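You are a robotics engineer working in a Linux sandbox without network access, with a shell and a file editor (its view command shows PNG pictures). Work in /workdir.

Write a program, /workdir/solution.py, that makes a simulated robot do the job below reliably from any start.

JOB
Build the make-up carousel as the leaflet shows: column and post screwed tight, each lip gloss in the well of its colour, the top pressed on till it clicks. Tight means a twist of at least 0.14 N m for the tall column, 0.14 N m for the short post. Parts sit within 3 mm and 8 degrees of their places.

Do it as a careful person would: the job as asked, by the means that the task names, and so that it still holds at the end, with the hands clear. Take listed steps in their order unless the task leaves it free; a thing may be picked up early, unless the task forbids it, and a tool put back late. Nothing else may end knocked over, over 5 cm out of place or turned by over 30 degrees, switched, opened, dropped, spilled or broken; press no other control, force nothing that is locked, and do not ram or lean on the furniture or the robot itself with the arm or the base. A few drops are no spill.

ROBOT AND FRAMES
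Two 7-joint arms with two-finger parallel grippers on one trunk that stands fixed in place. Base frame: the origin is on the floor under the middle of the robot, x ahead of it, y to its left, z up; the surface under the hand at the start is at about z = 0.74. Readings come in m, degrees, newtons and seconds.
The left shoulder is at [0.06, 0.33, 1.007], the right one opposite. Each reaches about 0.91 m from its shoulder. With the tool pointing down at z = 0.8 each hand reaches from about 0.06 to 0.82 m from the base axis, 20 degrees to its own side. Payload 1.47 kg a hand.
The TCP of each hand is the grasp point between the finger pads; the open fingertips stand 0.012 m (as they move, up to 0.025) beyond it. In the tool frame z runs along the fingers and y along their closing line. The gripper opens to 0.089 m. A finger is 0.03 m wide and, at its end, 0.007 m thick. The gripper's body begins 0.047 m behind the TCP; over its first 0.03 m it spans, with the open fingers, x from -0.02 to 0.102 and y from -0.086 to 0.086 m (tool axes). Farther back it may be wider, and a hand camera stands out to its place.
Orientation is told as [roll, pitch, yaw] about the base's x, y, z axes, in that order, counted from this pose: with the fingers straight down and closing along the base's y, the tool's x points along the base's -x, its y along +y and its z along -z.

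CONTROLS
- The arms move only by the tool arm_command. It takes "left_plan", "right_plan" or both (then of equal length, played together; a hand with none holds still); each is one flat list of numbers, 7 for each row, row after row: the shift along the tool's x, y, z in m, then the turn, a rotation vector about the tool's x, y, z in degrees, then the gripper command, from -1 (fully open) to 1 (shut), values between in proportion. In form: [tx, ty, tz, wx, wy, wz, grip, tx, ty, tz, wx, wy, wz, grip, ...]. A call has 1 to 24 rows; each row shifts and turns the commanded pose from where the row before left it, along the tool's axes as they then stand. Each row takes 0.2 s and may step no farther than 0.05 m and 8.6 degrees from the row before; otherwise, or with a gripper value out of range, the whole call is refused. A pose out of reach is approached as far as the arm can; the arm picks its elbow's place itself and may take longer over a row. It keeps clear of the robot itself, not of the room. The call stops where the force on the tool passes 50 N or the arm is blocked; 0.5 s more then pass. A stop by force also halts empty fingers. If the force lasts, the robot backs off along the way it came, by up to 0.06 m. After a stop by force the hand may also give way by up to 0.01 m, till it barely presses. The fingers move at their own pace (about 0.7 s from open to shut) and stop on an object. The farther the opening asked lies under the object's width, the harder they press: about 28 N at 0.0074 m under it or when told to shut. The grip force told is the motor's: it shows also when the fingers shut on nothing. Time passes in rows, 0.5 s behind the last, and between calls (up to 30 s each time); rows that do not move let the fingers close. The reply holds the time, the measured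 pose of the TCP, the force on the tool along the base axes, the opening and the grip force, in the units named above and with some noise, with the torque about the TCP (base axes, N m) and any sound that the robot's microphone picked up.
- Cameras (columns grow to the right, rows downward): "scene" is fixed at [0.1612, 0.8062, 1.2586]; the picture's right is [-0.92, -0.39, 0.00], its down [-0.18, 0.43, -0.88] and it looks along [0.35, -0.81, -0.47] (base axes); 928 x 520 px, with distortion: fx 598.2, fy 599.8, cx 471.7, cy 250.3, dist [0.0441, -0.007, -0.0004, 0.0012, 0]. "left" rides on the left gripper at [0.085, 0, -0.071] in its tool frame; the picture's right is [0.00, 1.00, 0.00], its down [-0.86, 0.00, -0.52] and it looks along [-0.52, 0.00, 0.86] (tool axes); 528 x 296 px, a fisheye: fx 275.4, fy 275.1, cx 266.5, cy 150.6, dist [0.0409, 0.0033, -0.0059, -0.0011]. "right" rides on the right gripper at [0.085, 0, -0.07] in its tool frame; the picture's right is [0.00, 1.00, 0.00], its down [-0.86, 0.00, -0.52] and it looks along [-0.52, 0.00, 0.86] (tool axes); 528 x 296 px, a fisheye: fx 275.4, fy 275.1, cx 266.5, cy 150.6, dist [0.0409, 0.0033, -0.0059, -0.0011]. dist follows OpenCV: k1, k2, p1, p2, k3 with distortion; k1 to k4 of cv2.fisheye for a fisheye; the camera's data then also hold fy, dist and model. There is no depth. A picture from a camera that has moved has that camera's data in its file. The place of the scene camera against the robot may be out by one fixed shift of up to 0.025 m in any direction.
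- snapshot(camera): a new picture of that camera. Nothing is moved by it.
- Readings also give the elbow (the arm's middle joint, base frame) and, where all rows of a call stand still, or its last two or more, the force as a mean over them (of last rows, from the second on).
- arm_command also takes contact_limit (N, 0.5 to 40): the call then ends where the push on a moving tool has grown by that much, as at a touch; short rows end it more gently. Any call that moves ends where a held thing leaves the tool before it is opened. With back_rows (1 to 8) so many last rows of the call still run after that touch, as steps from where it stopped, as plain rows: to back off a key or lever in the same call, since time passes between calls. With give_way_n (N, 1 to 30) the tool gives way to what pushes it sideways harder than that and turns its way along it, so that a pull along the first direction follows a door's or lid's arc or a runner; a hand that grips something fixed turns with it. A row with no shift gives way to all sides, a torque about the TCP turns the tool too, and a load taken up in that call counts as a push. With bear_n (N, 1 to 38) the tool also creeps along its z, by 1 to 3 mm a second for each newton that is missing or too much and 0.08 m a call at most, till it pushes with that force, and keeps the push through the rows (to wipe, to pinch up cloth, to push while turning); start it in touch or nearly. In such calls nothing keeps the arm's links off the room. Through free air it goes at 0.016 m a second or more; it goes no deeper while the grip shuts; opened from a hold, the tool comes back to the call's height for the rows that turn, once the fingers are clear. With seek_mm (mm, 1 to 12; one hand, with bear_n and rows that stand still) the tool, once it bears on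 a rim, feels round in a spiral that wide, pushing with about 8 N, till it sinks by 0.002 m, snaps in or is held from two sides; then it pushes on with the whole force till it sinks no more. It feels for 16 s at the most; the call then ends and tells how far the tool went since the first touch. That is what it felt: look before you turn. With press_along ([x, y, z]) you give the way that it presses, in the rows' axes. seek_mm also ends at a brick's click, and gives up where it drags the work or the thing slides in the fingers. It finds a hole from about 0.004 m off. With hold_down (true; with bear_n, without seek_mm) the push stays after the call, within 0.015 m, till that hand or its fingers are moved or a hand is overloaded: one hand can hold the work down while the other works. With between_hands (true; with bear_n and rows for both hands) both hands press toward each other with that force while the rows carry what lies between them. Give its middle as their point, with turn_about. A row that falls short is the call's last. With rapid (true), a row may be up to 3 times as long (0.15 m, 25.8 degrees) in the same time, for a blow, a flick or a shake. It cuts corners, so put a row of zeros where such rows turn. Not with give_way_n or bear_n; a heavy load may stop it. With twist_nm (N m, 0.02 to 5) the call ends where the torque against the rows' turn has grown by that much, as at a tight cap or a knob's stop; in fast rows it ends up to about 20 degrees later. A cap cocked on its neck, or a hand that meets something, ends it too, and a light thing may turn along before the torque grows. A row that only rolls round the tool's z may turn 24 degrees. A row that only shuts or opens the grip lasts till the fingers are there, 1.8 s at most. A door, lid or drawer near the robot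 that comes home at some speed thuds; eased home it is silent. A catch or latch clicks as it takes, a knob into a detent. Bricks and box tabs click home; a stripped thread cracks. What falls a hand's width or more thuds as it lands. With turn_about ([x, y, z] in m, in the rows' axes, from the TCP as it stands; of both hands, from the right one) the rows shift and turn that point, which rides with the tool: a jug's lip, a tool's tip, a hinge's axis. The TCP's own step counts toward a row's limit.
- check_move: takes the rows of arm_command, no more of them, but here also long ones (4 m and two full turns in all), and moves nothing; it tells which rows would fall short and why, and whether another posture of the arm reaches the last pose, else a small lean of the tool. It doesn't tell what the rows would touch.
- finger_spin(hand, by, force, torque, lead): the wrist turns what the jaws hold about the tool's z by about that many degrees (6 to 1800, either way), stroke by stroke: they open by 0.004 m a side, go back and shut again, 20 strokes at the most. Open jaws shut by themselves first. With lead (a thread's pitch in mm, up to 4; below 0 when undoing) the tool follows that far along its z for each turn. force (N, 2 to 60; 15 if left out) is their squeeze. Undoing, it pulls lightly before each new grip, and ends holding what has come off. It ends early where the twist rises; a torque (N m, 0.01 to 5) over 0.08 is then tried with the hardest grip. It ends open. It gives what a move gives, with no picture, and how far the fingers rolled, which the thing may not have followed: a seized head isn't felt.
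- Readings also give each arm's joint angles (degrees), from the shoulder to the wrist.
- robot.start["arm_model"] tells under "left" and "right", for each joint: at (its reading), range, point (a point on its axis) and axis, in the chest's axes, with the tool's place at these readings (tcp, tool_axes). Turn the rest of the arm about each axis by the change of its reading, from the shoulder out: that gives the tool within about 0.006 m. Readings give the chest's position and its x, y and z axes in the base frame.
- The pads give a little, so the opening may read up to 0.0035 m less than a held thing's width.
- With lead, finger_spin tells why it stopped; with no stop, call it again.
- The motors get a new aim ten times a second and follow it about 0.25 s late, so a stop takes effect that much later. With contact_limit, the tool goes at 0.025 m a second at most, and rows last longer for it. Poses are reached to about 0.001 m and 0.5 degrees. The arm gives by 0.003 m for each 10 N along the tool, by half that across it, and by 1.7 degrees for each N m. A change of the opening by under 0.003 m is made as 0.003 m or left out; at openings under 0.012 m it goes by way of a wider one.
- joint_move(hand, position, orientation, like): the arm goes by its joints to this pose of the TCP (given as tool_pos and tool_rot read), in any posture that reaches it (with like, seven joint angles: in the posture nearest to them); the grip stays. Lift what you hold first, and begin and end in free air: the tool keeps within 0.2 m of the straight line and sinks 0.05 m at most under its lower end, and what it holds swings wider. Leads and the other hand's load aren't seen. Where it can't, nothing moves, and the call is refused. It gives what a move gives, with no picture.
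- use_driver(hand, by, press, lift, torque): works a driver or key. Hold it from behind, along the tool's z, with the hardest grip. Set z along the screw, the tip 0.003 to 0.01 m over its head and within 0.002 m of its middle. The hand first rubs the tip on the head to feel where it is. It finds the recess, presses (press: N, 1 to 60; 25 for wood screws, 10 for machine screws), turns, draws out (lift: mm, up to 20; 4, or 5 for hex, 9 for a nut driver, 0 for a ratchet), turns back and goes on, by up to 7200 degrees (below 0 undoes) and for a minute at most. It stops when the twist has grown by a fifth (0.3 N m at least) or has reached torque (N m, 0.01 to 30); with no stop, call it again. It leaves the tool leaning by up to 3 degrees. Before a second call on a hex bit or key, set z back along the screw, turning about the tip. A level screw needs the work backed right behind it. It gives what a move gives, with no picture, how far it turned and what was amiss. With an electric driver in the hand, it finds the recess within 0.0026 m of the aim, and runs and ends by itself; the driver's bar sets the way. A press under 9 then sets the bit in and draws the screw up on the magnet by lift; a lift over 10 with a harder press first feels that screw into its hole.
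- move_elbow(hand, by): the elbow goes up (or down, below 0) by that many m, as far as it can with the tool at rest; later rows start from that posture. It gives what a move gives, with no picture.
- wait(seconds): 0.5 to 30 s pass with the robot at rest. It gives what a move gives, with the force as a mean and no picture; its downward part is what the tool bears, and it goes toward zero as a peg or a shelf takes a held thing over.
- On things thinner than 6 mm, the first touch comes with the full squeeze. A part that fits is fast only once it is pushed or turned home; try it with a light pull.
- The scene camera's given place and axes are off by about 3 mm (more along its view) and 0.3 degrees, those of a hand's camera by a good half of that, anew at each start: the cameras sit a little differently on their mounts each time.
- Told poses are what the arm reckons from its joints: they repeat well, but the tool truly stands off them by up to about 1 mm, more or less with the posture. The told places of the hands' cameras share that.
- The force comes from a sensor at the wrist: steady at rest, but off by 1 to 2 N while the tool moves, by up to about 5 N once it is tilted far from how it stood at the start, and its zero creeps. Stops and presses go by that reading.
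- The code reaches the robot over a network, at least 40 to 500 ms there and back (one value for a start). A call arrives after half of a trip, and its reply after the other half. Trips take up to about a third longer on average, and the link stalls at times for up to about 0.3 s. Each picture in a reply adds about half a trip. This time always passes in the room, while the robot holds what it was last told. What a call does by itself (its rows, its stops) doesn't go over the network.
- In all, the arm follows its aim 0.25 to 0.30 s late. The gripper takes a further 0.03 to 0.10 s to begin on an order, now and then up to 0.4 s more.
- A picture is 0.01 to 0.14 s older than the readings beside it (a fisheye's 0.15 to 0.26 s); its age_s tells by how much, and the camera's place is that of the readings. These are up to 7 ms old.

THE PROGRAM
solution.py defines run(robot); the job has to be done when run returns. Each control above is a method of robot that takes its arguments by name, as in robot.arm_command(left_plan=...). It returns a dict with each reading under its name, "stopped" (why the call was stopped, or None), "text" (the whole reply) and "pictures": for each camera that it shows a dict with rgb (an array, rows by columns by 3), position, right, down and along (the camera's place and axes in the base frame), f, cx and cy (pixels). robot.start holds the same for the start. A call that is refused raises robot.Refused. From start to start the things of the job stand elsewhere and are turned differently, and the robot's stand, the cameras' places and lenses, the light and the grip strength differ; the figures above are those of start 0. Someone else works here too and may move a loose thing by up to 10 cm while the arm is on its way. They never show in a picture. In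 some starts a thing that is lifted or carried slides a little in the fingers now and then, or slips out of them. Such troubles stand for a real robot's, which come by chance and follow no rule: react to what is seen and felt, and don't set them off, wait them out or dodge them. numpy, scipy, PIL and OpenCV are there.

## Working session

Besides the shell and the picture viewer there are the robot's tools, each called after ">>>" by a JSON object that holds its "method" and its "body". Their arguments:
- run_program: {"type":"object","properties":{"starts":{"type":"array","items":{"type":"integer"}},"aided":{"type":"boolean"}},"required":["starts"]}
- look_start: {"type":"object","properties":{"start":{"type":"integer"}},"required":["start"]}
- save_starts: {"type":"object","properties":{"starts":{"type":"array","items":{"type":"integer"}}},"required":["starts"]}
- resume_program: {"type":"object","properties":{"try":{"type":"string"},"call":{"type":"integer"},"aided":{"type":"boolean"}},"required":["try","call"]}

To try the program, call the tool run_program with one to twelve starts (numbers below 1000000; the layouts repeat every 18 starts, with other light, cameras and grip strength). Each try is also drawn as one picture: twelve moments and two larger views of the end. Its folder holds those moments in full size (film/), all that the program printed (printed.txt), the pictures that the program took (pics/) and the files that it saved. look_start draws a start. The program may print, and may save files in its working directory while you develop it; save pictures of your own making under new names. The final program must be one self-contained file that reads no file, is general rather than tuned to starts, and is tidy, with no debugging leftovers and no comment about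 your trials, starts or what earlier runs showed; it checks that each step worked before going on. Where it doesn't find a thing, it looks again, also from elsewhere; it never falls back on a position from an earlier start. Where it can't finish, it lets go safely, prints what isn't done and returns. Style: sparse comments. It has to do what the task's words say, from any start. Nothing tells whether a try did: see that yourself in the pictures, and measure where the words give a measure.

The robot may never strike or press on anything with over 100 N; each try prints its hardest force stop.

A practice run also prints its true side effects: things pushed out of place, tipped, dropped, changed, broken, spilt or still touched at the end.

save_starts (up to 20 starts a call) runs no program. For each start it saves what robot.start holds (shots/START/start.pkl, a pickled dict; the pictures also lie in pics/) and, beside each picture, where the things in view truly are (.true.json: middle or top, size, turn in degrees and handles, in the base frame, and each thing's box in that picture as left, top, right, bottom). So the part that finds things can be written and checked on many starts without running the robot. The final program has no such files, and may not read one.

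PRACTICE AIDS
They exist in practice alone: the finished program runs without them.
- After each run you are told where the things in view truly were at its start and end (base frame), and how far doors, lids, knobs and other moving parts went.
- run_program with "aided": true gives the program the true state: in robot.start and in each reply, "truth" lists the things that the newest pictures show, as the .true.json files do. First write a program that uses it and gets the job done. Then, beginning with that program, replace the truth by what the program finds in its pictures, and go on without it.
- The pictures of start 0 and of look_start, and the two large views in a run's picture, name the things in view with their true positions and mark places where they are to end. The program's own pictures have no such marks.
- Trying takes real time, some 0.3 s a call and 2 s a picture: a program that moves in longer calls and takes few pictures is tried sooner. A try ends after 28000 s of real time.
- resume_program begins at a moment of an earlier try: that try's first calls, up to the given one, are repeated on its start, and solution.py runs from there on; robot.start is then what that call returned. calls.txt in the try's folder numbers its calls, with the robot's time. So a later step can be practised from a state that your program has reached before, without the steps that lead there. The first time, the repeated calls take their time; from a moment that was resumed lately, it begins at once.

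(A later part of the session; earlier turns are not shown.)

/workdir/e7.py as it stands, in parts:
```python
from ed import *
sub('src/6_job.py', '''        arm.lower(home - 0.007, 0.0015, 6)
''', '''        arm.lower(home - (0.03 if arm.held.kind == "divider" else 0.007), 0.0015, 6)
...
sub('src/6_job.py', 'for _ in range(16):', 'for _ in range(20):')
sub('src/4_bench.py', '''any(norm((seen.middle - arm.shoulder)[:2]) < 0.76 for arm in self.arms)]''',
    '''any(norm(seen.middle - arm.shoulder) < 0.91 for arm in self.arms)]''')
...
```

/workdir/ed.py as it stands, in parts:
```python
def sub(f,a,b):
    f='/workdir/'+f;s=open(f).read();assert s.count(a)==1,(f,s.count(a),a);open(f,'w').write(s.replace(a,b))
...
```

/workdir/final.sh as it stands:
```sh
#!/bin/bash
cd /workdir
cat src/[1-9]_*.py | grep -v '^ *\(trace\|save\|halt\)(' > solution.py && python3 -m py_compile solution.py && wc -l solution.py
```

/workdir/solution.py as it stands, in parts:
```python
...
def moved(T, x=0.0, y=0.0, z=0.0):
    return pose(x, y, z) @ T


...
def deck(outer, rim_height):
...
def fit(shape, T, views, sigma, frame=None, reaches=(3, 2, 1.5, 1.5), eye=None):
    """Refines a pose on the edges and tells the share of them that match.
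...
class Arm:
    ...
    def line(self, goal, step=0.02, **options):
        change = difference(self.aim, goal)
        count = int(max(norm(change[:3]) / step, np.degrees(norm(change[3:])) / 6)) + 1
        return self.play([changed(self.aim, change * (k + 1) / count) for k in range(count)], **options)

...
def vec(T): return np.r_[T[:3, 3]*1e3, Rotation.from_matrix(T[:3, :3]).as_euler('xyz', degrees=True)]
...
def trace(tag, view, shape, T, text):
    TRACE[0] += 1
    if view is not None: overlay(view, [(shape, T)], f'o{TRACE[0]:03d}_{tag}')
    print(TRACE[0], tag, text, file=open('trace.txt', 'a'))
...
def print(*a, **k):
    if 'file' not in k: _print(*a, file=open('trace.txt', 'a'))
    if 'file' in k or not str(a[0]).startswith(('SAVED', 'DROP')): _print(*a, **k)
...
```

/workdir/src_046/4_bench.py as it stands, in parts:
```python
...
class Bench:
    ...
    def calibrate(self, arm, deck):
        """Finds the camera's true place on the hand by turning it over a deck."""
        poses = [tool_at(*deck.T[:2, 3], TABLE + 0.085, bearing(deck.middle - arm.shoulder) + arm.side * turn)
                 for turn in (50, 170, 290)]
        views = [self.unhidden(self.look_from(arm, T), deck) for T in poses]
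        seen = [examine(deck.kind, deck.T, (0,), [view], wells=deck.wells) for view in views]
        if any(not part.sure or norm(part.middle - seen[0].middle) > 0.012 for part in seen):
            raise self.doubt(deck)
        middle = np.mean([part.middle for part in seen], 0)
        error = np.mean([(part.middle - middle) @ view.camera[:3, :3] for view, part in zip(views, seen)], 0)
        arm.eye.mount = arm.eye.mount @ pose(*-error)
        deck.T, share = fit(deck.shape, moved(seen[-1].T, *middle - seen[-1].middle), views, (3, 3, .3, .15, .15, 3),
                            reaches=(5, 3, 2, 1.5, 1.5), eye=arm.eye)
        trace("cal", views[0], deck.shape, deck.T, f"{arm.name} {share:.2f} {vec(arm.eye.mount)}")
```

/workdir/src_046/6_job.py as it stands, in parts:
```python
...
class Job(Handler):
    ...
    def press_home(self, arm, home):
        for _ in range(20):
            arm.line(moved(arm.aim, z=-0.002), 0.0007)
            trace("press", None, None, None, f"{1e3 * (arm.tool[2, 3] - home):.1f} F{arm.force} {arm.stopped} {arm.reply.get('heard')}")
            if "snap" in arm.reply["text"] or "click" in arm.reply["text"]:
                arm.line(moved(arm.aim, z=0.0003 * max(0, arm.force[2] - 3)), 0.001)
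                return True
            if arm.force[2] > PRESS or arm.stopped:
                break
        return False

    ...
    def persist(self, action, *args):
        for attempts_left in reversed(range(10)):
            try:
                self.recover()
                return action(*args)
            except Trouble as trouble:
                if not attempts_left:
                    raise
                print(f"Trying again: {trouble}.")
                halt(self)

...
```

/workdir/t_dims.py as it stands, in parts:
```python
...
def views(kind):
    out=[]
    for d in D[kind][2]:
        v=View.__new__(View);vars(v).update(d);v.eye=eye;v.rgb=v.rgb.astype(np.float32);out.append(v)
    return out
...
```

```bash
cd /workdir && cat src/2_find.py src/3_arm.py
```

```text
# ---------------------------------------------------------------- finding things on the table

CELL = 0.0025
ORIGIN = np.array([0.22, -0.80])
GRID = ORIGIN + CELL * np.stack(np.meshgrid(np.arange(320), np.arange(640), indexing="ij"), -1)
BARE = np.zeros(GRID.shape[:2], np.float32)
DECKS = ("large deck", "small deck")
PEG_H, RACK_H = 0.008, 0.006
# The least score at which a part counts as seen.
SURE = {"large deck": 0.22, "small deck": 0.25, "foot": 0.3, "ring": 0.35, "column": 0.33, "post": 0.42, "top": 0.45,
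        "pot": 0.35, "divider": 0.42, **dict.fromkeys(GLOSSES, 0.3)}


class Part:
    def __init__(self, kind, T, score=1.0):
        self.kind, self.T, self.score, self.shape = kind, T, score, SHAPES[kind]
        self.on = self.wells = None
        self.slides = 0

    @property
    def middle(self):
        return apply(self.T, [0, 0, self.shape.height / 2])

    @property
    def sure(self):
        return self.score > SURE[self.kind]

    @property
    def upright(self):
        return self.T[2, 2] > 0.8

    @property
    def corners(self):
        return apply(self.T, self.shape.corners)

    def __str__(self):
        return f"{self.kind} lip gloss" if self.kind in GLOSSES else self.kind


def cells(xy):
    index = np.round((np.asarray(xy)[..., :2] - ORIGIN) / CELL).astype(int)
    return np.clip(index[..., 0], 0, GRID.shape[0] - 1), np.clip(index[..., 1], 0, GRID.shape[1] - 1)


def disc(radius):
    n = int(np.ceil(radius / CELL))
    return (np.hypot(*np.mgrid[-n:n + 1, -n:n + 1]) * CELL <= radius + 1e-9).astype(np.uint8)


def footprint(points):
    hull = cv2.convexHull(np.round((points[:, 1::-1] - ORIGIN[::-1]) / CELL * 8).astype(np.int32))
    return cv2.fillConvexPoly(np.zeros(GRID.shape[:2], np.uint8), hull, 1, shift=3)


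def distances(mask):
    """How far each cell is from the mask."""
    return ndimage.distance_transform_edt(mask == 0) * CELL


def cheapest(cost):
    return GRID[np.unravel_index(cost.argmin(), cost.shape)]


def rise(poses, points, heights):
    """How far each pose would have to go up for the points to clear the heights."""
    poses = np.array(poses)
    points = points @ poses[:, :3, :3].transpose(0, 2, 1) + poses[:, None, :3, 3]
    return (heights[cells(points)] + TABLE - points[..., 2]).max(1)


def sharpness(view, points):
    sight = view.camera[:3, 3] - points
    return np.maximum(sight[..., 2], 0) / norm(sight) ** 3


def plan_views(views, images, height):
    """Pictures laid out on a level plane, each with the weight of its cells."""
    for view, image in zip(views, images):
        if ("plan", height) not in view.cache:
            points = np.dstack([GRID, np.full(GRID.shape[:2], TABLE + height)])
            view.cache["plan", height] = np.float32(view.project(points)), np.float32(sharpness(view, points))
        uv, weight = view.cache["plan", height]
        yield view.sample(image, uv), view.sample(view.clear, uv) * weight


def blend(views, images, height):
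    layers = list(plan_views(views, images, height))
    return sum(image * weight for image, weight in layers) / (sum(weight for _, weight in layers) + 0.5)


def vote(views, colour, height):
    return blend(views, [view.mask(colour) for view in views], height)


def peaks(score, apart, least, most):
    found, score = [], score.copy()
    while len(found) < most and score.max() > least:
        found.append(cheapest(-score))
        score[norm(GRID - found[-1]) < apart] = -np.inf
    return found


def band(image, r0, r1):
    kernel = disc(r1).astype(np.float32)
    if r0:
        kernel -= np.pad(disc(r0), (len(kernel) - len(disc(r0))) // 2)
    return cv2.filter2D(np.float32(image), -1, kernel / kernel.sum())


def circles(views, r, height):
    """How well the edges in the pictures follow a circle round each cell."""
    total, count = 0, 0.5
    for image, weight in plan_views(views, [view.shade() for view in views], height):
        slope, weight = np.tensordot([1, 1j], np.gradient(image), 1), cv2.erode(weight, disc(CELL))
        total, count = total + weight * slope ** 2 / (abs(slope) ** 2 + 0.001), count + weight
    n = int(r / CELL) + 4
    way = np.tensordot([1, 1j], np.mgrid[-n:n + 1, -n:n + 1], 1) * CELL
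    rim = np.exp(-((abs(way) - r) / CELL) ** 2)
    kernel = np.exp(2j * np.angle(way)) * rim / rim.sum()
    return sum(cv2.filter2D(np.float32(f(total / count)), -1, np.float32(f(kernel))) for f in (np.real, np.imag))


def best_views(views, point, count=3):
    point = np.array(point)
    around = point + np.c_[ring_of(0.025, 8), np.zeros(8)]
    merit = [sharpness(view, point) * view.sample(view.clear, view.project(around)).mean() ** 2 for view in views]
    return [views[i] for i in np.argsort(merit)[::-1][:count] if merit[i] > 0.25 * max(merit)]


def candidates(kind, views, level=0.0):
    """Places where the colours or edges suggest a part of this kind, so high over the table."""
    if kind == "ring":
        grey = [view.shade() for view in views]
        lines = [np.minimum(abs(image - cv2.GaussianBlur(image, (0, 0), 2.5)), 0.08) / 0.08 for image in grey]
        lines, bare = blend(views, lines, level + 0.008), vote(views, "table", level + 0.008)
        plain = (band(bare, 0.02, 0.03) > 0.6) & (band(bare, 0, 0.017) > 0.2) | (level > 0)
        return peaks(plain * (np.minimum(band(lines, 0, 0.011), band(lines, 0.011, 0.017)) - band(lines, 0.022, 0.03)),
                     0.02, 0.05, 14)
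    if kind == "foot" or kind in DECKS:
        return peaks(circles(views, SHAPES[kind].radius - MM, level + SHAPES[kind].solids[0][-1, 2]), 0.04, 0.25, 4)
    colour, r = SHAPES[kind].hulls[0][1], min(SHAPES[kind].radius, 0.02)
    return peaks(band(vote(views, colour, level + 0.015), 0, r), 0.03, 0.15, 14 if colour in ("pink", "brass") else 6)


def postures(kind, fallen):
    """Resting poses about the part's middle, with the turns to try."""
    shape = SHAPES[kind]
    turns = range(0, shape.period, 10) if kind in GLOSSES + ("divider",) else (0,)
    if kind in ("column", "divider"):
        yield pose(z=PEG_H if kind == "column" else RACK_H), turns
    if fallen or kind not in ("column", "post"):
        yield pose(), turns
    if kind == "post" or (fallen and kind in ("column", "pot", "divider") + GLOSSES):
        rest = pose(0, shape.height / 2, shape.corners[:, 1].max(), roll=90)
        yield rest, range(0, 360, 10)


def well_colours(T, views):
    """The small deck's pose with the red well on its x axis, and the wells' colours counted round from there."""
    angles = np.arange(0, 360, 3)
    walls = [np.c_[placed(np.vstack([box_of(11, 11), ring_of(11, 4)]), WELL_R, a), np.full(8, 16)] * MM for a in angles]
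    walls = apply(T, np.array(walls))
    votes = {colour: sum(view.sample(view.mask(colour), view.project(walls)).mean(1) for view in views)
             for colour in GLOSSES}
    _, first, order = max((sum(votes[colour][(i + 30 * k) % 120] for k, colour in enumerate(order)), i, order)
                          for order in itertools.permutations(GLOSSES) if order[0] == "red" for i in range(120))
    return turned(T, angles[first]), order


def mouth(T, views):
    """Above zero where the upper end of a pot's pose looks open, below where it looks shut."""
    total = 0
    for view in views:
        if between(T[:3, 2], view.camera[:3, 3] - apply(T, UP * 0.046)) < 70:
            rim, inside = (view.project(apply(T, np.c_[ring_of(r, 24), np.full(24, 46)] * MM)) for r in (18.5, 12))
            contrast = abs(view.sample(view.shade(), rim) - view.sample(view.shade(), inside))
            total += (np.minimum(contrast, 0.35) - 0.15) @ (view.sample(view.clear, rim) * view.sample(view.clear, inside))
    return total


def examine(kind, T, yaws, views, span=0.015, wells=None):
    """Fits one kind of part near a pose and scores the match."""
    part = Part(kind, T)
    centre, sigma = pose(*part.middle[:2], TABLE), (5, 5, 0, 0, 0, 10 if part.shape.period or not part.upright else 0)
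    trials = [centre @ pose(yaw=yaw) @ inv(centre) @ T for yaw in yaws]
    if kind == "divider" and part.upright and len(yaws) == 1:
        trials = [T @ pose(roll=lean) for lean in range(-6, 7, 2)]
        sigma = (5, 5, 0, 1.5, 0, 2)
    step, most = (0.003, 1) if len(yaws) > 1 else (0.001, 6) if part.shape.hulls else (0.0015, 1)
    trials = [match for trial in trials for match in sweep(part.shape, trial, views, span, step)[:most]]
    if len(trials) > 1:
        trials = [fit(part.shape, trial, views, sigma, frame=trial if part.upright else None, reaches=(3, 2))
                  for trial in trials]
        trials = [max(trials, key=lambda trial: trial[1] * painted(part.shape, trial[0], views))[0]]
    T = trials[0]
    if kind == "small deck":
        T, part.wells = (T, wells) if wells else well_colours(T, views)
        part.shape = small_deck(part.wells)
    if kind in DECKS:
        T = sweep(part.shape, T, views, 0.0015, 0.0015, np.arange(-45, 45, 1.5))[0]
    part.T, part.score = fit(part.shape, T, views, sigma, frame=T if part.upright else None)
    if part.shape.hulls:
        part.score = np.sqrt(part.score * painted(part.shape, part.T, views))
    return part


def detect(kind, views, known, fallen=False):
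    """Parts of this kind that aren't among the known ones, the likeliest first."""
    taken = np.zeros(GRID.shape[:2], np.uint8)
    for part in known:
        taken |= footprint(part.corners)
    found = []
    for x, y in candidates(kind, views):
        near = best_views(views, (x, y, TABLE + 0.02))
        if near and not taken[cells((x, y))]:
            found += [examine(kind, pose(x, y, TABLE) @ rest, yaws, near) for rest, yaws in postures(kind, fallen)]
    distinct = []
    for part in sorted(found, key=lambda part: -part.score):
        if not taken[cells(part.middle)] and all(norm((part.middle - other.middle)[:2]) > 0.03 for other in distinct):
            distinct.append(part)
    return distinct


def tumbled(shape, views, table):
    """Rough poses, at any height and tilt, in which a shape best covers its colours in the views."""
    random, count, middle = np.random.default_rng(0), 400, UP * shape.height / 2
    edges = random.choice(shape.edges[shape.edges[:, 13] >= 0], 60, replace=False)
    marks, colours = 0.93 * (edges[:, :3] - middle), np.array(list(CHANNELS))[edges[:, 12].astype(int)]
    glows = [{colour: (cv2.GaussianBlur(view.mask(colour), (0, 0), 1.2) - 0.5) * view.clear for colour in colours}
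             for view in views]

    def merit(turn, place):
        points = marks @ turn.as_matrix().transpose(0, 2, 1) + place[:, None]
        total = np.zeros(count)
        for view, glow in zip(views, glows):
            uv = view.project(points)
            spread = uv - uv.mean(1, keepdims=True)
            area = np.sqrt(abs(np.linalg.det(spread.transpose(0, 2, 1) @ spread)))
            total += area * sum(view.sample(glow[colour], uv[:, colours == colour]).sum(1) for colour in glow)
        return np.where(points[..., 2].min(1) > TABLE - 0.002, total, -np.inf)

    levels = TABLE + np.arange(0.004, 0.17, 0.006)
    votes = np.array([sum(view.sample(glow[shape.hulls[0][1]], view.project(np.dstack([GRID[::2, ::2], np.full((160, 320), z)])))
                          for view, glow in zip(views, glows)) for z in levels])
    votes = np.kron(ndimage.uniform_filter(votes, 3), np.ones((1, 2, 2))) * table.top * (table.fixed < 0.03)
    for xy in peaks(votes.max(0), 0.04, 0.25, 3):
        turn = Rotation.random(count, random)
        place = np.r_[xy, levels[votes[(slice(None), *cells(xy))].argmax()]] + random.normal(0, 0.012, (count, 3))
        score = merit(turn, place)
        for size in 0.96 ** np.arange(70):
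            new_turn = Rotation.from_rotvec(random.normal(0, 0.4 * size, (count, 3))) * turn
            new_place = place + random.normal(0, 0.007 * size, (count, 3))
            score = np.r_[score, merit(new_turn, new_place)]
            keep = np.arange(count) + count * (score[count:] > score[:count])
            keep = keep[np.argsort(-score[keep])]
            keep[-count // 20:] = keep[:count // 20]
            turn, place, score = Rotation.concatenate([turn, new_turn])[keep], np.r_[place, new_place][keep], score[keep]
        for k in range(0, count // 2, count // 16):
            T = twist(np.r_[place[k], turn[k].as_rotvec()]) @ pose(*-middle)
            yield from (T, T @ pose(z=2 * shape.hulls[0][0][:, 2].mean(), roll=180))


def perched(kind, views):
    """Rough poses of a pale, flat part that rests on something."""
    for level in (0.006, 0.014, 0.025, 0.045):
        for x, y in candidates(kind, views, level)[:8 if kind == "ring" else 2]:
            T = examine(kind, pose(x, y, TABLE + level), (0,), best_views(views, (x, y, TABLE + level)) or views).T
            yield from (T @ pose(roll=roll, pitch=pitch) for roll, pitch in [(0, 0), *ring_of(12, 6)])


def detect_askew(kind, views, known, table, heights):
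    """The best match for a part that has come to rest on or against something, if there is one."""
    shape, found = SHAPES[kind], []
    if kind in ("ring", "foot") + DECKS:
        views = [view.without([part for part in known if part.kind == kind]) for view in views]
        rough = perched(kind, views)
    else:
        views = [view.without(known, colour=shape.hulls[0][1]) for view in views]
        rough = tumbled(shape, views, table)
    for T in rough:
        part = Part(kind, T)
        near = best_views(views, part.middle)
        if len(near) > 1:
            if kind == "small deck":
                T, part.wells = well_colours(T, near)
                part.shape = small_deck(part.wells)
            part.T, share = fit(part.shape, T, near, (6, 6, 8, 10, 10, 10), pose(*part.middle), (8, 5, 3, 2, 1.5, 1.5))
            part.score = (np.sqrt(share * painted(part.shape, part.T, near)) if part.shape.hulls else share) - 0.05
            if part.corners[:, 2].min() > TABLE - 0.003 and rise([part.T], shape.points, heights)[0] > -0.008:
                found.append(part)
    return sorted(found, key=lambda part: -part.score)[:1]


def rack_guess(views):
    """Rough poses of the four dividers, which stand side by side."""
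    teal = np.min([vote(views, "teal", height) for height in (0.03, 0.04)], 0)
    labels, count = ndimage.label(cv2.morphologyEx(np.uint8(teal > 0.4), cv2.MORPH_CLOSE, disc(0.02)))
    if not count:
        return []
    points = GRID[labels == np.bincount(labels.ravel())[1:].argmax() + 1]
    rack = Shape()
    for k in range(4):
        rack.solid(box_of(27.5, 1.5) + [0, 36 * k - 54], 0, 44, "teal")
    axis = np.linalg.svd(points - points.mean(0), full_matrices=False)[2][0]
    T = pose(*points.mean(0), TABLE + RACK_H, yaw=bearing(axis) + 90)
    near = best_views(views, T[:3, 3], 4)
    T = fit(rack, sweep(rack, T, near, 0.03, 0.003, range(-20, 21, 2))[0], near, (3, 3, 0, 0, 0, 3))[0]
    return [Part("divider", T @ pose(y=(36 * k - 54) * MM), painted(rack, T, near)) for k in range(4)]


class Table:
    """The table's extent and the height of whatever stands on it besides the parts."""

    def __init__(self, views, parts):
        layers = list(plan_views(views, [view.mask("table") for view in views], 0.0))
        best = np.max([weight for _, weight in layers], 0)
        bare = np.max([mask * (weight > 0.3 * best) for mask, weight in layers], 0) > 0.6
        mostly = vote(views, "table", 0.0) > 0.6
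        labels, _ = ndimage.label(cv2.morphologyEx(np.uint8(mostly), cv2.MORPH_OPEN, disc(0.015)))
        self.top = footprint(np.vstack([GRID[labels == np.bincount(labels.ravel())[1:].argmax() + 1],
                                        *(part.corners[:, :2] for part in parts)]))
        fixed = np.uint8(~bare) * self.top
        for part in parts:
            if part.kind not in ("divider", "column"):
                fixed *= 1 - cv2.dilate(footprint(part.corners), disc(0.012))
        fixed = cv2.morphologyEx(cv2.morphologyEx(fixed, cv2.MORPH_OPEN, disc(0.005)), cv2.MORPH_CLOSE, disc(0.01))
        labels, count = ndimage.label(fixed)
        low, tall = np.zeros_like(fixed), np.zeros_like(fixed)
        for blob in (footprint(GRID[labels == k + 1]) for k in range(count) if (labels == k + 1).sum() > 240):
            holder = any(blob[cells(part.middle)] for part in parts if part.kind in ("divider", "column"))
            (low if holder else tall)[blob > 0] = 1
        tall[int(GRID.shape[0] * 0.9):] = 1
        self.fixed = np.float32(np.maximum(0.022 * low, tall * np.clip(1.7 * distances(1 - tall) - 0.02, 0.022, 0.25)))

    def heights(self, parts):
        heights = self.fixed.copy()
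        for part in parts:
            for corners in part.shape.solids:
                corners = apply(part.T, corners)
                heights = np.maximum(heights, footprint(corners) * np.float32(corners[:, 2].max() - TABLE))
        return heights


# ---------------------------------------------------------------- the arms

class Trouble(Exception):
    """Something went wrong that a new attempt may mend."""


def tool_at(x, y, z, yaw, lean=0.0):
    """A tool pose; lean tips the wrist toward the camera's side."""
    return pose(x, y, z, pitch=-lean, yaw=yaw) @ pose(pitch=180)


def tilt_of(T):
    """The level rotation vector that takes straight down to the tool's axis."""
    axis = np.cross(-UP, T[:3, 2])
    return axis / (norm(axis) + 1e-12) * np.radians(between(-UP, T[:3, 2]))


def difference(a, b):
    """The shift and the rotation vector from pose a to pose b, in the base frame."""
    return np.r_[b[:3, 3] - a[:3, 3], Rotation.from_matrix(b[:3, :3] @ a[:3, :3].T).as_rotvec()]


def nearest(poses, T):
    return int(np.argmin([norm(difference(other, T) * [1, 1, 1, .05, .05, .05]) for other in poses]))


def changed(T, change):
    out = twist(change) @ pose(*-T[:3, 3]) @ T
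    return moved(out, *T[:3, 3])


def jaws(opening):
    return float(np.clip((0.0448 - opening) / 0.0455, -1, 1))


class Arm:
    def __init__(self, robot, name):
        self.robot, self.name, self.side = robot, name, 1 if name == "left" else -1
        self.shoulder = np.array([0.06, 0.33 * self.side, 1.007])
        self.grip, self.width = -1.0, 0.0
        self.held = self.hold = None
        self.note(robot.start)
        self.aim, self.eye = self.tool, Eye(robot.start["pictures"][name], self.tool)

    def note(self, reply):
        read = lambda key: np.array(reply[f"{self.name}_{key}"])
        self.tool = pose(*read("tool_pos"), *read("tool_rot")) @ pose(pitch=180)
        self.opening, self.force, self.joints = float(read("opening")), read("wrist_force"), read("joint angles")
        self.reply = reply
        self.stopped = reply.get("stopped") or ("out of reach" if "out of reach" in reply["text"] else None)

    @property
    def gripping(self):
        return self.opening > self.width - 0.002

    def loss(self):
        self.width = np.inf
        return Trouble(f"the {self.held} slipped out of the fingers")

    def outline(self):
        """Points all over the hand and its load."""
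        if self.held:
            return np.vstack([hand_points(round(self.opening, 3), 0.015), apply(self.hold, self.held.shape.points)])
        return np.vstack([hand_points(round(self.opening, 3), 0.015), hand_points(0.089, 0.015)])

    def wrist(self, T):
        """For a pose: the arm's stretch, the last joint's turn from its stop, and roughly the wrist's bend."""
        back = apply(inv(T), self.shoulder) + [0, 0, 0.2467]
        line = np.array([-back[2], norm(back[:2]) - 0.076])
        forearm = np.arccos(np.clip((line @ line + 0.35 ** 2 - 0.297 ** 2) / (0.7 * norm(line)), -1, 1))
        return norm(line), self.side * bearing(back) % 360, bearing(line) - np.degrees(forearm)

    def spin(self, T):
        """The tool's turn about the vertical, unwrapped to lie within the last joint's range."""
        yaw = bearing(-Rotation.from_rotvec(-tilt_of(T)).apply(T[:3, 0]))
        rough = bearing(T[:3, 3] - self.shoulder) + self.side * self.wrist(T)[1]
        return rough + wrap(yaw - rough)

    def rolled(self, T):
        """Two poses turned about the tool's axis, in which the camera looks from other sides."""
        return [T @ pose(yaw=-self.side * turn) for turn in (75, -75, 150, -150) if 20 < self.wrist(T)[1] + turn < 340][:2]

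    def rows(self, poses):
        rows = []
        for a, b in zip([self.aim] + poses, poses):
            step = inv(a) @ b
            rows += [*step[:3, 3], *Rotation.from_matrix(step[:3, :3]).as_rotvec(degrees=True), self.grip]
        return {f"{self.name}_plan": [float(value) for value in rows]}

    def play(self, poses, rest=0, **options):
        """Goes through the poses, one a row, and tells whether it got to the last."""
        poses = list(poses) or [self.aim]
        poses += poses[-1:] * rest
        for chunk in np.array_split(np.arange(len(poses)), -(-len(poses) // 24)):
            chunk = [poses[i] for i in chunk]
            self.note(self.robot.arm_command(**self.rows(chunk), **options))
            if self.stopped and "on the row's line" in self.stopped:
                way = [changed(a, difference(a, b) * k / 20) for a, b in zip([self.aim] + chunk, chunk) for k in range(21)]
                self.aim = way[nearest(way, self.tool)]
            else:
                self.aim = self.tool if self.stopped or "bear_n" in options else chunk[-1]
            if self.held and (not self.gripping or "left the tool" in self.reply["text"]):
                trace("slip", None, None, None, f"{self.opening} {self.width} {self.stopped} {vec(self.tool)}")
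                raise self.loss()
            if self.stopped:
                return False
        return True

    def line(self, goal, step=0.02, **options):
        change = difference(self.aim, goal)
        count = int(max(norm(change[:3]) / step, np.degrees(norm(change[3:])) / 6)) + 1
        return self.play([changed(self.aim, change * (k + 1) / count) for k in range(count)], **options)

    def swing(self, goal):
        """Goes by the joints into the posture with the elbow up and the shoulder leaning forward."""
        angles = Rotation.from_matrix(goal[:3, :3] @ DOWN).as_euler("xyz", degrees=True)
        like = [-bearing(goal[:3, 3] - self.shoulder) - 15 * self.side, 20, 15 * self.side, 100, 0, 70,
                self.wrist(goal)[1] - 180]
        try:
            self.note(self.robot.joint_move(hand=self.name, position=goal[:3, 3].tolist(), orientation=angles.tolist(),
                                            like=[float(angle) for angle in like]))
            self.aim = self.tool if self.stopped else goal
        except self.robot.Refused:
            pass

    def settle(self, goal, within=0.0004):
        """Brings the held part's base to its place for this pose, making up for the joints' sticking."""
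        self.line(goal, 0.005)
        for _ in range(5):
            miss = (goal @ self.hold - self.tool @ self.hold)[:3, 3]
            if norm(miss[:2]) < within and abs(miss[2]) < 0.0015:
                break
            aim = moved(self.aim, *0.7 * miss)
            self.play([moved(aim, z=0.003), aim])

    def lower(self, z, step, limit):
        """Goes straight down till the TCP is at z, and tells whether it got there without a touch."""
        return self.line(moved(self.aim, z=z - self.tool[2, 3]), step, contact_limit=limit)

    def set_opening(self, opening):
        self.grip = jaws(opening) if opening else 1.0
        self.play([])

    def look(self):
        picture = self.robot.snapshot(camera=self.name)["pictures"][self.name]
        view = View(picture, self.eye, self.opening)
        self.tool = view.tool
        return view
```

```bash
cd /workdir && ./final.sh && (python3 -m pyflakes solution.py 2>&1 | head; python3 - <<'E'
import ast,re,collections,builtins
src=open('solution.py').read()
t=ast.parse(src)
# names defined vs used
defs=collections.Counter(); uses=collections.Counter()
for n in ast.walk(t):
    if isinstance(n,(ast.FunctionDef,ast.ClassDef)): defs[n.name]+=1
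    elif isinstance(n,ast.Name):
        (defs if isinstance(n.ctx,ast.Store) else uses)[n.id]+=1
    elif isinstance(n,ast.Attribute):
        (defs if isinstance(n.ctx,ast.Store) else uses)[n.attr]+=1
    elif isinstance(n,ast.arg): defs[n.arg]+=1
    elif isinstance(n,ast.alias): defs[n.asname or n.name]+=1
    elif isinstance(n,ast.ExceptHandler) and n.name: defs[n.name]+=1
print('unused',[k for k in defs if not uses[k]])
print('undefined',{n.id for n in ast.walk(t) if isinstance(n,ast.Name) and not defs[n.id] and not hasattr(builtins,n.id)})
for f in ast.walk(t):
    if isinstance(f,ast.FunctionDef):
        st={n.id for n in ast.walk(f) if isinstance(n,ast.Name) and isinstance(n.ctx,ast.Store)}|{a.arg for a in f.args.args}
        ld={n.id for n in ast.walk(f) if isinstance(n,ast.Name) and isinstance(n.ctx,ast.Load)}
        if st-ld-{'_'}: print(f.name, st-ld-{'_'})
print(max(map(len,src.splitlines())), sum(len(l)>125 for l in src.splitlines()))
E
grep -n "trace\|save\|halt\|truth\|open(\|print(" solution.py; grep -n "#" solution.py)
```

```text
1620 solution.py
python3.13: No module named pyflakes
unused ['run', '__init__', '__str__', '_']
undefined set()
calibrate {'share'}
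enter {'self'}
lower_home {'self'}
press_home {'self', 'home'}
131 6
475:def footprint(points):
636:        taken |= footprint(part.corners)
745:        self.top = footprint(np.vstack([GRID[labels == np.bincount(labels.ravel())[1:].argmax() + 1],
750:                fixed *= 1 - cv2.dilate(footprint(part.corners), disc(0.012))
754:        for blob in (footprint(GRID[labels == k + 1]) for k in range(count) if (labels == k + 1).sum() > 240):
765:                heights = np.maximum(heights, footprint(corners) * np.float32(corners[:, 2].max() - TABLE))
1415:            spare = distances(footprint(part.corners)) - gap
1421:            if part.on is None and distances(footprint(part.corners))[cells(self.site)] < CLEARANCES[part.kind][0] - 0.006:
1578:                print(f"Trying again: {trouble}.")
1617:        print("The carousel is built.")
1619:        print(f"Stopped, as {trouble}. Not fitted: {', '.join(step[0] for step in job.pending())}.")
19:# ---------------------------------------------------------------- geometry
81:# ---------------------------------------------------------------- the parts
83:# Each channel is a mix of red, green and blue that is high on a face of that colour.
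86:# Ranges of hue, saturation and value.
201:# ---------------------------------------------------------------- the hand
232:# ---------------------------------------------------------------- pictures
426:# ---------------------------------------------------------------- finding things on the table
434:# The least score at which a part counts as seen.
769:# ---------------------------------------------------------------- the arms
918:# ---------------------------------------------------------------- looking and moving about
1145:# ---------------------------------------------------------------- picking up and setting down
1147:# In mm: the width between the jaws, and how far from the base the fingertips take a standing and a lying part.
1151:# How far the TCP stands to the camera's side of a part, which keeps the wrist off the column.
1379:        # A fallen divider is too thin to be stood up; it goes to its slot held by its edges.
1391:# ---------------------------------------------------------------- the job
1393:# The leaflet's steps: a part, what it goes on, and in mm the height of its seat there and how far
1394:# over the seat it first meets something and its close fit begins.
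1400:# How far each kind has to be from the carousel's axis, and the trouble of moving it away.
```

```bash
cd /workdir && cat > e8.py <<'E'
from ed import *
sub('src/4_bench.py','''        deck.T, share = fit(deck.shape, moved(seen[-1].T, *middle - seen[-1].middle), views, (3, 3, .3, .15, .15, 3),
                            reaches=(5, 3, 2, 1.5, 1.5), eye=arm.eye)
        trace("cal", views[0], deck.shape, deck.T, f"{arm.name} {share:.2f} {vec(arm.eye.mount)}")''',
'''        deck.T, _ = fit(deck.shape, moved(seen[-1].T, *middle - seen[-1].middle), views, (3, 3, .3, .15, .15, 3),
                        reaches=(5, 3, 2, 1.5, 1.5), eye=arm.eye)
        trace("cal", views[0], deck.shape, deck.T, f"{arm.name} {vec(arm.eye.mount)}")''')
sub('src/6_job.py','''        for _ in range(20):
            arm.line(moved(arm.aim, z=-0.002), 0.0007)''','''        """Presses harder and harder till a click is heard."""
        while arm.aim[2, 3] > home - 0.035:
            arm.line(moved(arm.aim, z=-0.002), 0.0007)''')
sub('src/6_job.py','''            except Trouble as trouble:
                if not attempts_left:''','''            except (Trouble, self.robot.Refused) as trouble:
                if not attempts_left:''')
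E
python3 e8.py && ./final.sh && rm -rf src_047 && cp -r src src_047 && cp solution.py final_047.py; grep -n "press" runs/046_start4[0-8]/trace.txt | grep -i snap | cut -c1-150
```

```text
1621 solution.py
runs/046_start40/trace.txt:284:261 press -0.4 F[-9.5 -6.1 27.7] None snap
runs/046_start41/trace.txt:272:253 press -0.7 F[-10.7  -4.8  30.3] None snap
runs/046_start42/trace.txt:252:231 press -0.1 F[-2.8 -2.3 14.7] None snap
runs/046_start43/trace.txt:290:265 press -0.9 F[-9.2 -3.  23.1] None snap
runs/046_start44/trace.txt:264:245 press -1.7 F[-7.4 -3.9 24.5] None snap
runs/046_start45/trace.txt:258:239 press -0.4 F[-8.2 -3.1 25.3] None snap
runs/046_start46/trace.txt:280:259 press -0.6 F[-5.  -2.2 17.5] None snap
runs/046_start47/trace.txt:270:251 press -0.5 F[-5.5 -4.1 25.8] None snap
runs/046_start48/trace.txt:278:257 press -0.3 F[-7.4 -4.4 25.5] None snap
```

>>> {"method": "run_program", "body": {"starts": [100,101,102,103,104,105,106,107,108,109,110,111]}}

```text
start 100: the program ran to its end; ended at 1950 s after 732 calls; force stops 0; side effects: none; picture: runs/047_start100/film.png
truly, at the start (base frame, m): carousel foot middle [0.56, -0.1, 0.773], turned -90.0 degrees; bearing ring middle [0.715, 0.061, 0.744], turned -89.0 degrees; bearing ring middle [0.439, -0.084, 0.744], turned -146.0 degrees; divider middle [0.428, 0.28, 0.768], turned -90.0 degrees; brush pot middle [0.675, -0.041, 0.763], turned 172.0 degrees; divider middle [0.461, 0.28, 0.768], turned -90.0 degrees; brush pot middle [0.786, 0.096, 0.763], turned -23.0 degrees; divider middle [0.5, 0.28, 0.768], turned -90.0 degrees; brush pot middle [0.364, 0.258, 0.763], turned -77.0 degrees; divider middle [0.536, 0.28, 0.768], turned -90.0 degrees; brush pot middle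 [0.684, 0.378, 0.763], turned -167.0 degrees; lip gloss middle [0.382, -0.274, 0.771], turned -84.0 degrees; lip gloss middle [0.383, -0.377, 0.771], turned -17.0 degrees; lip gloss middle [0.648, -0.35, 0.771], turned 160.0 degrees; lip gloss middle [0.387, -0.214, 0.771], turned 13.0 degrees; large deck middle [0.504, 0.117, 0.754], turned -87.0 degrees
truly, at the end (base frame, m): carousel foot middle [0.43, -0.137, 0.773], turned -60.0 degrees; divider middle [0.486, -0.104, 0.791], turned 29.0 degrees; brush pot middle [0.371, -0.12, 0.792], turned 51.0 degrees; divider middle [0.402, -0.08, 0.791], turned -61.0 degrees; brush pot middle [0.448, -0.078, 0.792], turned -143.0 degrees; divider middle [0.464, -0.193, 0.791], turned -61.0 degrees; brush pot middle [0.491, -0.154, 0.792], turned 117.0 degrees; divider middle [0.376, -0.169, 0.791], turned -151.0 degrees; brush pot middle [0.413, -0.197, 0.792], turned 131.0 degrees; lip gloss middle [0.475, -0.136, 0.904], turned -179.0 degrees; lip gloss middle [0.43, -0.092, 0.904], turned 91.0 degrees; lip gloss middle [0.386, -0.137, 0.904], turned -90.0 degrees; lip gloss middle [0.43, -0.181, 0.904], turned 0.0 degrees; large deck middle [0.431, -0.137, 0.779], turned -61.0 degrees; small deck middle [0.43, -0.136, 0.883], turned 0.0 degrees; tall column middle [0.43, -0.137, 0.852], turned -57.0 degrees
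Trying again: the large deck isn't where it should be.
The carousel is built.

start 101: the program ran to its end; ended at 1889 s after 699 calls; force stops 0; side effects: none; picture: runs/047_start101/film.png
truly, at the start (base frame, m): carousel foot middle [0.608, 0.066, 0.773], turned -91.0 degrees; bearing ring middle [0.753, 0.081, 0.744], turned 134.0 degrees; bearing ring middle [0.463, 0.018, 0.744], turned 139.0 degrees; divider middle [0.478, 0.43, 0.768], turned -90.0 degrees; brush pot middle [0.762, 0.011, 0.763], turned -135.0 degrees; divider middle [0.511, 0.43, 0.768], turned -90.0 degrees; brush pot middle [0.66, -0.056, 0.763], turned -101.0 degrees; divider middle [0.55, 0.43, 0.768], turned -90.0 degrees; brush pot middle [0.747, 0.325, 0.763], turned -36.0 degrees; divider middle [0.586, 0.43, 0.768], turned -90.0 degrees; brush pot middle [0.634, 0.5, 0.763], turned -29.0 degrees; lip gloss middle [0.655, -0.119, 0.771], turned 125.0 degrees; lip gloss middle [0.597, -0.4, 0.771], turned 23.0 degrees; lip gloss middle [0.657, -0.19, 0.771], turned -175.0 degrees; lip gloss middle [0.711, -0.205, 0.771], turned 144.0 degrees; large deck middle [0.557, 0.263, 0.754], turned -90.0 degrees
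truly, at the end (base frame, m): carousel foot middle [0.517, 0.057, 0.773], turned -121.0 degrees; divider middle [0.575, 0.027, 0.791], turned -29.0 degrees; brush pot middle [0.534, -0.004, 0.792], turned 15.0 degrees; divider middle [0.461, 0.086, 0.791], turned -29.0 degrees; brush pot middle [0.457, 0.04, 0.792], turned -16.0 degrees; divider middle [0.548, 0.114, 0.791], turned -119.0 degrees; brush pot middle [0.578, 0.074, 0.792], turned -125.0 degrees; divider middle [0.487, 0.0, 0.791], turned -119.0 degrees; brush pot middle [0.5, 0.117, 0.792], turned -29.0 degrees; lip gloss middle [0.493, 0.094, 0.904], turned -146.0 degrees; lip gloss middle [0.481, 0.032, 0.904], turned 124.0 degrees; lip gloss middle [0.542, 0.02, 0.904], turned -56.0 degrees; lip gloss middle [0.554, 0.081, 0.904], turned 124.0 degrees; large deck middle [0.517, 0.057, 0.779], turned -119.0 degrees; small deck middle [0.517, 0.057, 0.883], turned 124.0 degrees; tall column middle [0.517, 0.057, 0.852], turned -40.0 degrees
Trying again: the ring isn't where it should be.
Trying again: the ring slipped out of the fingers.
Trying again: the orange lip gloss has moved.
The carousel is built.

start 102: the simulator could not run this start; take another

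start 103: the simulator could not run this start; take another

start 104: the program ran to its end; ended at 1782 s after 700 calls; force stops 0; side effects: none; picture: runs/047_start104/film.png
truly, at the start (base frame, m): carousel foot middle [0.538, -0.136, 0.773], turned -87.0 degrees; bearing ring middle [0.634, 0.083, 0.744], turned -81.0 degrees; bearing ring middle [0.399, -0.225, 0.744], turned 107.0 degrees; divider middle [0.428, 0.23, 0.768], turned -90.0 degrees; brush pot middle [0.637, 0.181, 0.763], turned -102.0 degrees; divider middle [0.461, 0.23, 0.768], turned -90.0 degrees; brush pot middle [0.689, -0.097, 0.763], turned 77.0 degrees; divider middle [0.5, 0.23, 0.768], turned -90.0 degrees; brush pot middle [0.642, 0.302, 0.763], turned 55.0 degrees; divider middle [0.536, 0.23, 0.768], turned -90.0 degrees; brush pot middle [0.782, 0.096, 0.763], turned -52.0 degrees; lip gloss middle [0.4, -0.436, 0.771], turned 52.0 degrees; lip gloss middle [0.66, -0.032, 0.771], turned 141.0 degrees; lip gloss middle [0.416, -0.498, 0.771], turned -90.0 degrees; lip gloss middle [0.655, -0.556, 0.771], turned 164.0 degrees; large deck middle [0.478, 0.076, 0.754], turned -84.0 degrees
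truly, at the end (base frame, m): carousel foot middle [0.471, -0.107, 0.773], turned -134.0 degrees; bearing ring middle [0.472, -0.107, 0.865], turned -130.0 degrees; divider middle [0.521, -0.065, 0.791], turned 42.0 degrees; brush pot middle [0.534, -0.111, 0.792], turned -89.0 degrees; divider middle [0.427, -0.06, 0.791], turned 132.0 degrees; brush pot middle [0.467, -0.169, 0.792], turned -122.0 degrees; divider middle [0.516, -0.154, 0.791], turned 132.0 degrees; brush pot middle [0.41, -0.103, 0.792], turned -40.0 degrees; divider middle [0.422, -0.148, 0.791], turned -138.0 degrees; brush pot middle [0.475, -0.045, 0.792], turned -158.0 degrees; lip gloss middle [0.438, -0.136, 0.904], turned 130.0 degrees; lip gloss middle [0.5, -0.141, 0.904], turned -141.0 degrees; lip gloss middle [0.505, -0.079, 0.904], turned -140.0 degrees; lip gloss middle [0.443, -0.074, 0.904], turned -50.0 degrees; large deck middle [0.471, -0.107, 0.779], turned -138.0 degrees; small deck middle [0.471, -0.107, 0.883], turned -140.0 degrees
Trying again: the post isn't where it should be.
Trying again: the post isn't where it should be.
Trying again: the post isn't where it should be.
Trying again: the post isn't where it should be.
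Trying again: the post isn't where it should be.
The carousel is built.

start 105: the simulator could not run this start; take another

start 106: the simulator could not run this start; take another

start 107: the simulator could not run this start; take another

start 108: the program ran to its end; ended at 1919 s after 731 calls; force stops 0; side effects: none; picture: runs/047_start108/film.png
truly, at the start (base frame, m): carousel foot middle [0.654, -0.098, 0.773], turned 70.0 degrees; bearing ring middle [0.729, 0.044, 0.744], turned 96.0 degrees; bearing ring middle [0.515, -0.083, 0.744], turned 84.0 degrees; divider middle [0.428, 0.28, 0.768], turned -90.0 degrees; brush pot middle [0.696, 0.21, 0.763], turned 48.0 degrees; divider middle [0.461, 0.28, 0.768], turned -90.0 degrees; brush pot middle [0.637, 0.05, 0.763], turned -124.0 degrees; divider middle [0.5, 0.28, 0.768], turned -90.0 degrees; brush pot middle [0.58, 0.331, 0.763], turned -92.0 degrees; divider middle [0.536, 0.28, 0.768], turned -90.0 degrees; brush pot middle [0.455, 0.426, 0.763], turned -126.0 degrees; lip gloss middle [0.574, -0.476, 0.771], turned -118.0 degrees; lip gloss middle [0.538, -0.555, 0.771], turned -88.0 degrees; lip gloss middle [0.827, -0.445, 0.771], turned 4.0 degrees; lip gloss middle [0.43, -0.131, 0.771], turned 28.0 degrees; large deck middle [0.48, 0.12, 0.754], turned -80.0 degrees
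truly, at the end (base frame, m): carousel foot middle [0.539, -0.055, 0.773], turned 100.0 degrees; divider middle [0.497, -0.103, 0.791], turned -132.0 degrees; brush pot middle [0.477, -0.057, 0.792], turned -172.0 degrees; divider middle [0.493, -0.011, 0.791], turned 138.0 degrees; brush pot middle [0.601, -0.052, 0.792], turned -135.0 degrees; divider middle [0.588, -0.097, 0.791], turned 138.0 degrees; brush pot middle [0.536, 0.007, 0.792], turned 15.0 degrees; divider middle [0.583, -0.009, 0.791], turned 48.0 degrees; brush pot middle [0.541, -0.117, 0.792], turned 102.0 degrees; lip gloss middle [0.547, -0.012, 0.904], turned -100.0 degrees; lip gloss middle [0.496, -0.048, 0.904], turned -100.0 degrees; lip gloss middle [0.532, -0.098, 0.904], turned 80.0 degrees; lip gloss middle [0.583, -0.062, 0.904], turned 170.0 degrees; large deck middle [0.539, -0.055, 0.779], turned -42.0 degrees; small deck middle [0.54, -0.055, 0.883], turned 80.0 degrees; tall column middle [0.539, -0.055, 0.852], turned -55.0 degrees
Trying again: the ring slipped out of the fingers.
Trying again: the divider didn't go home.
The carousel is built.

start 109: the program ran to its end; ended at 1993 s after 843 calls; force stops 0; side effects: none; picture: runs/047_start109/film.png
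truly, at the start (base frame, m): carousel foot middle [0.672, 0.0, 0.773], turned -92.0 degrees; bearing ring middle [0.547, -0.054, 0.744], turned 147.0 degrees; bearing ring middle [0.499, -0.119, 0.744], turned 48.0 degrees; divider middle [0.528, 0.38, 0.768], turned -90.0 degrees; brush pot middle [0.732, 0.122, 0.763], turned -73.0 degrees; divider middle [0.561, 0.38, 0.768], turned -90.0 degrees; brush pot middle [0.811, 0.016, 0.763], turned -42.0 degrees; divider middle [0.6, 0.38, 0.768], turned -90.0 degrees; brush pot middle [0.724, 0.399, 0.763], turned 85.0 degrees; divider middle [0.636, 0.38, 0.768], turned -90.0 degrees; brush pot middle [0.833, 0.234, 0.763], turned -117.0 degrees; lip gloss middle [0.5, -0.362, 0.771], turned 67.0 degrees; lip gloss middle [0.698, 0.245, 0.771], turned -35.0 degrees; lip gloss middle [0.483, -0.216, 0.771], turned 44.0 degrees; lip gloss middle [0.816, -0.234, 0.771], turned 43.0 degrees; large deck middle [0.569, 0.187, 0.754], turned -1.0 degrees
truly, at the end (base frame, m): carousel foot middle [0.535, 0.033, 0.773], turned -135.0 degrees; divider middle [0.543, -0.031, 0.791], turned -85.0 degrees; brush pot middle [0.583, -0.007, 0.792], turned 41.0 degrees; divider middle [0.531, 0.096, 0.791], turned -85.0 degrees; brush pot middle [0.496, -0.015, 0.792], turned -158.0 degrees; divider middle [0.599, 0.041, 0.791], turned 5.0 degrees; brush pot middle [0.575, 0.081, 0.792], turned -135.0 degrees; divider middle [0.472, 0.029, 0.791], turned -175.0 degrees; brush pot middle [0.487, 0.072, 0.792], turned -82.0 degrees; lip gloss middle [0.579, 0.025, 0.904], turned 80.0 degrees; lip gloss middle [0.543, 0.077, 0.904], turned 81.0 degrees; lip gloss middle [0.492, 0.04, 0.904], turned 80.0 degrees; lip gloss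 middle [0.528, -0.011, 0.904], turned 80.0 degrees; large deck middle [0.536, 0.033, 0.779], turned -85.0 degrees; small deck middle [0.535, 0.033, 0.883], turned -10.0 degrees; tall column middle [0.535, 0.033, 0.852], turned -58.0 degrees
Trying again: the large deck isn't where it should be.
Trying again: the column slipped out of the fingers.
Trying again: the pot has slid in the fingers.
The carousel is built.

start 110: the program did not end by itself; ended at 68 s after 27 calls; force stops 0; side effects: none; picture: runs/047_start110/film.png
truly, at the start (base frame, m): carousel foot middle [0.556, -0.084, 0.773], turned -88.0 degrees; bearing ring middle [0.579, -0.253, 0.744], turned 134.0 degrees; bearing ring middle [0.389, -0.128, 0.744], turned 19.0 degrees; divider middle [0.428, 0.28, 0.768], turned -90.0 degrees; brush pot middle [0.74, -0.105, 0.763], turned 73.0 degrees; divider middle [0.461, 0.28, 0.768], turned -90.0 degrees; brush pot middle [0.396, -0.036, 0.763], turned 23.0 degrees; divider middle [0.5, 0.28, 0.768], turned -90.0 degrees; brush pot middle [0.711, 0.214, 0.763], turned -178.0 degrees; divider middle [0.536, 0.28, 0.768], turned -90.0 degrees; brush pot middle [0.603, 0.391, 0.763], turned 6.0 degrees; lip gloss middle [0.588, -0.428, 0.771], turned 133.0 degrees; lip gloss middle [0.635, 0.024, 0.771], turned 16.0 degrees; lip gloss middle [0.761, -0.231, 0.771], turned -118.0 degrees; lip gloss middle [0.682, -0.063, 0.771], turned 43.0 degrees; large deck middle [0.48, 0.12, 0.754], turned -80.0 degrees
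truly, at the end (base frame, m): carousel foot middle [0.556, -0.084, 0.773], turned -88.0 degrees; bearing ring middle [0.579, -0.253, 0.744], turned 134.0 degrees; bearing ring middle [0.389, -0.128, 0.744], turned 19.0 degrees; divider middle [0.428, 0.28, 0.768], turned -90.0 degrees; brush pot middle [0.74, -0.105, 0.763], turned 73.0 degrees; divider middle [0.461, 0.28, 0.768], turned -90.0 degrees; brush pot middle [0.396, -0.036, 0.763], turned 23.0 degrees; divider middle [0.5, 0.28, 0.768], turned -90.0 degrees; brush pot middle [0.711, 0.214, 0.763], turned -178.0 degrees; divider middle [0.536, 0.28, 0.768], turned -90.0 degrees; brush pot middle [0.603, 0.391, 0.763], turned 6.0 degrees; lip gloss middle [0.588, -0.428, 0.771], turned 133.0 degrees; lip gloss middle [0.635, 0.024, 0.771], turned 16.0 degrees; lip gloss middle [0.761, -0.231, 0.771], turned -118.0 degrees; lip gloss middle [0.682, -0.063, 0.771], turned 43.0 degrees; large deck middle [0.48, 0.12, 0.754], turned -80.0 degrees

start 111: the simulator could not run this start; take another
```

```bash
cd /workdir; ls -d runs/047*; ls runs/047_start110 runs/047_start110/pics; cat runs/047_start110/printed.txt; tail -5 runs/047_start110/calls.txt | cut -c1-200; free -m; nproc; df -h . /tmp | cat; cat /sys/fs/cgroup/memory.max /sys/fs/cgroup/memory.peak /sys/fs/cgroup/memory.events 2>/dev/null; dmesg 2>/dev/null | tail -5; du -sh runs
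```

```text
runs/047_start100
runs/047_start101
runs/047_start102
runs/047_start103
runs/047_start104
runs/047_start105
runs/047_start106
runs/047_start107
runs/047_start108
runs/047_start109
runs/047_start110
runs/047_start111
runs/047_start110:
calls.txt
film
film.png
pics
printed.txt
solution.py

runs/047_start110/pics:
000_left.json
000_left.png
000_right.json
000_right.png
000_scene.json
000_scene.png
008_left.json
008_left.png
010_left.json
010_left.png
013_left.json
013_left.png
015_left.json
015_left.png
019_right.json
019_right.png
022_right.json
022_right.png
024_right.json
024_right.png
027_right.json
027_right.png
030_right.json
030_right.png
032_right.json
032_right.png
035_right.json
035_right.png
23 57.0 s snapshot
24 61.7 s arm_command
25 61.8 s snapshot
26 66.5 s arm_command
27 68.0 s snapshot
               total        used        free      shared  buff/cache   available
Mem:            3984         351        2885          13         978        3633
Swap:              0           0           0
2
Filesystem      Size  Used Avail Use% Mounted on
/dev/vda        252G  8.2G   74G  10% /
/dev/vda        252G  8.2G   74G  10% /
6.6G	runs
```

```bash
cd /workdir && sed -n 24,34p runs/047_start104/calls.txt | cut -c1-150; sed -n 24,34p runs/046_start41/calls.txt | cut -c1-150; cat off.py; cat t13.py
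```

```text
24 62.3 s arm_command
25 62.4 s snapshot
26 67.1 s arm_command
27 67.2 s snapshot
28 70.7 s arm_command
29 74.9 s arm_command
30 78.6 s arm_command
31 82.8 s arm_command
32 83.2 s snapshot
33 88.8 s arm_command
34 89.2 s snapshot
24 62.5 s arm_command
25 62.6 s snapshot
26 67.3 s arm_command
27 67.4 s snapshot
28 71.3 s arm_command
29 75.1 s arm_command
30 78.3 s arm_command
31 81.9 s arm_command
32 82.0 s snapshot
33 86.7 s arm_command
34 86.7 s snapshot
"""offline job from a saved state"""
import glob,json
exec(''.join(open(f).read() for f in sorted(glob.glob('/workdir/src/[1-9]_*.py')))+open('/workdir/dev.py').read())
print=_print
def trace(*a): pass
class Fake:
    start=pickle.load(open('/workdir/shots/0/start.pkl','rb'))
    class Refused(Exception): pass
def offline(path):
    b=Job(Fake); load(b,path)
    for a in b.arms: a.tool=a.aim
    return b
def pics(run): return sorted(glob.glob(f'/workdir/runs/{run}/pics/*.png'),key=lambda f:int(f.split('/')[-1].split('_')[0]))[3:]
def view_of(b,f,opening=.0888):
    d=json.load(open(f[:-4]+'.json'));d['rgb']=cv2.imread(f)[:,:,::-1]
    return View(d,b.arms['right' in f.split('/')[-1]].eye,opening)
def hmap(b):
    H=b.table.heights(b.parts);im=cv2.applyColorMap(np.uint8(np.clip(np.sqrt(H/.25),0,1)*255),cv2.COLORMAP_TURBO);im[b.table.top==0]//=2;return im[::-1,::-1].copy()
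import sys,time,os
os.environ['OMP_NUM_THREADS']='1'
exec(open('off.py').read().replace('/src/','/'+sys.argv[1]+'/'))
cv2.setNumThreads(1)
from multiprocessing import Pool
def one(run):
    b=offline(f'{run}/state_0.pkl')
    for a in b.arms: a.eye.mount=np.eye(4)
    f=f'v/survey_{run}.pkl'
    if not os.path.exists(f):
        D=[]
        for p in pics(run)[:8]:
            d=json.load(open(p[:-4]+'.json'));d['rgb']=cv2.imread(p)[:,:,::-1];D.append((d,int('right' in p.split('/')[-1])))
        pickle.dump(D,open(f,'wb'))
    views=[View(d,b.arms[a].eye,.0888) for d,a in pickle.load(open(f,'rb'))]
    found=[];txt=run+' ';t=time.time()
    for kind,count in COUNTS.items():
        seen = rack_guess(views) if kind == "divider" else detect(kind, views, found)
        e=max(min(norm((p.middle-q.middle)[:2]) for q in b.every(kind)) for p in seen[:count])
        txt+=f"{kind[:5]} {seen[count-1].score:.2f}/{seen[count].score if len(seen)>count else 0:.2f}{'!%.0f'%(e*1e3) if e>.006 else ''} "
        found+=seen[:count]
    return txt.replace('0.','.')+'%.0fs'%(time.time()-t)
if __name__=='__main__':
  with Pool(2) as P: print('\n'.join(P.map(one,sys.argv[2:])))
```

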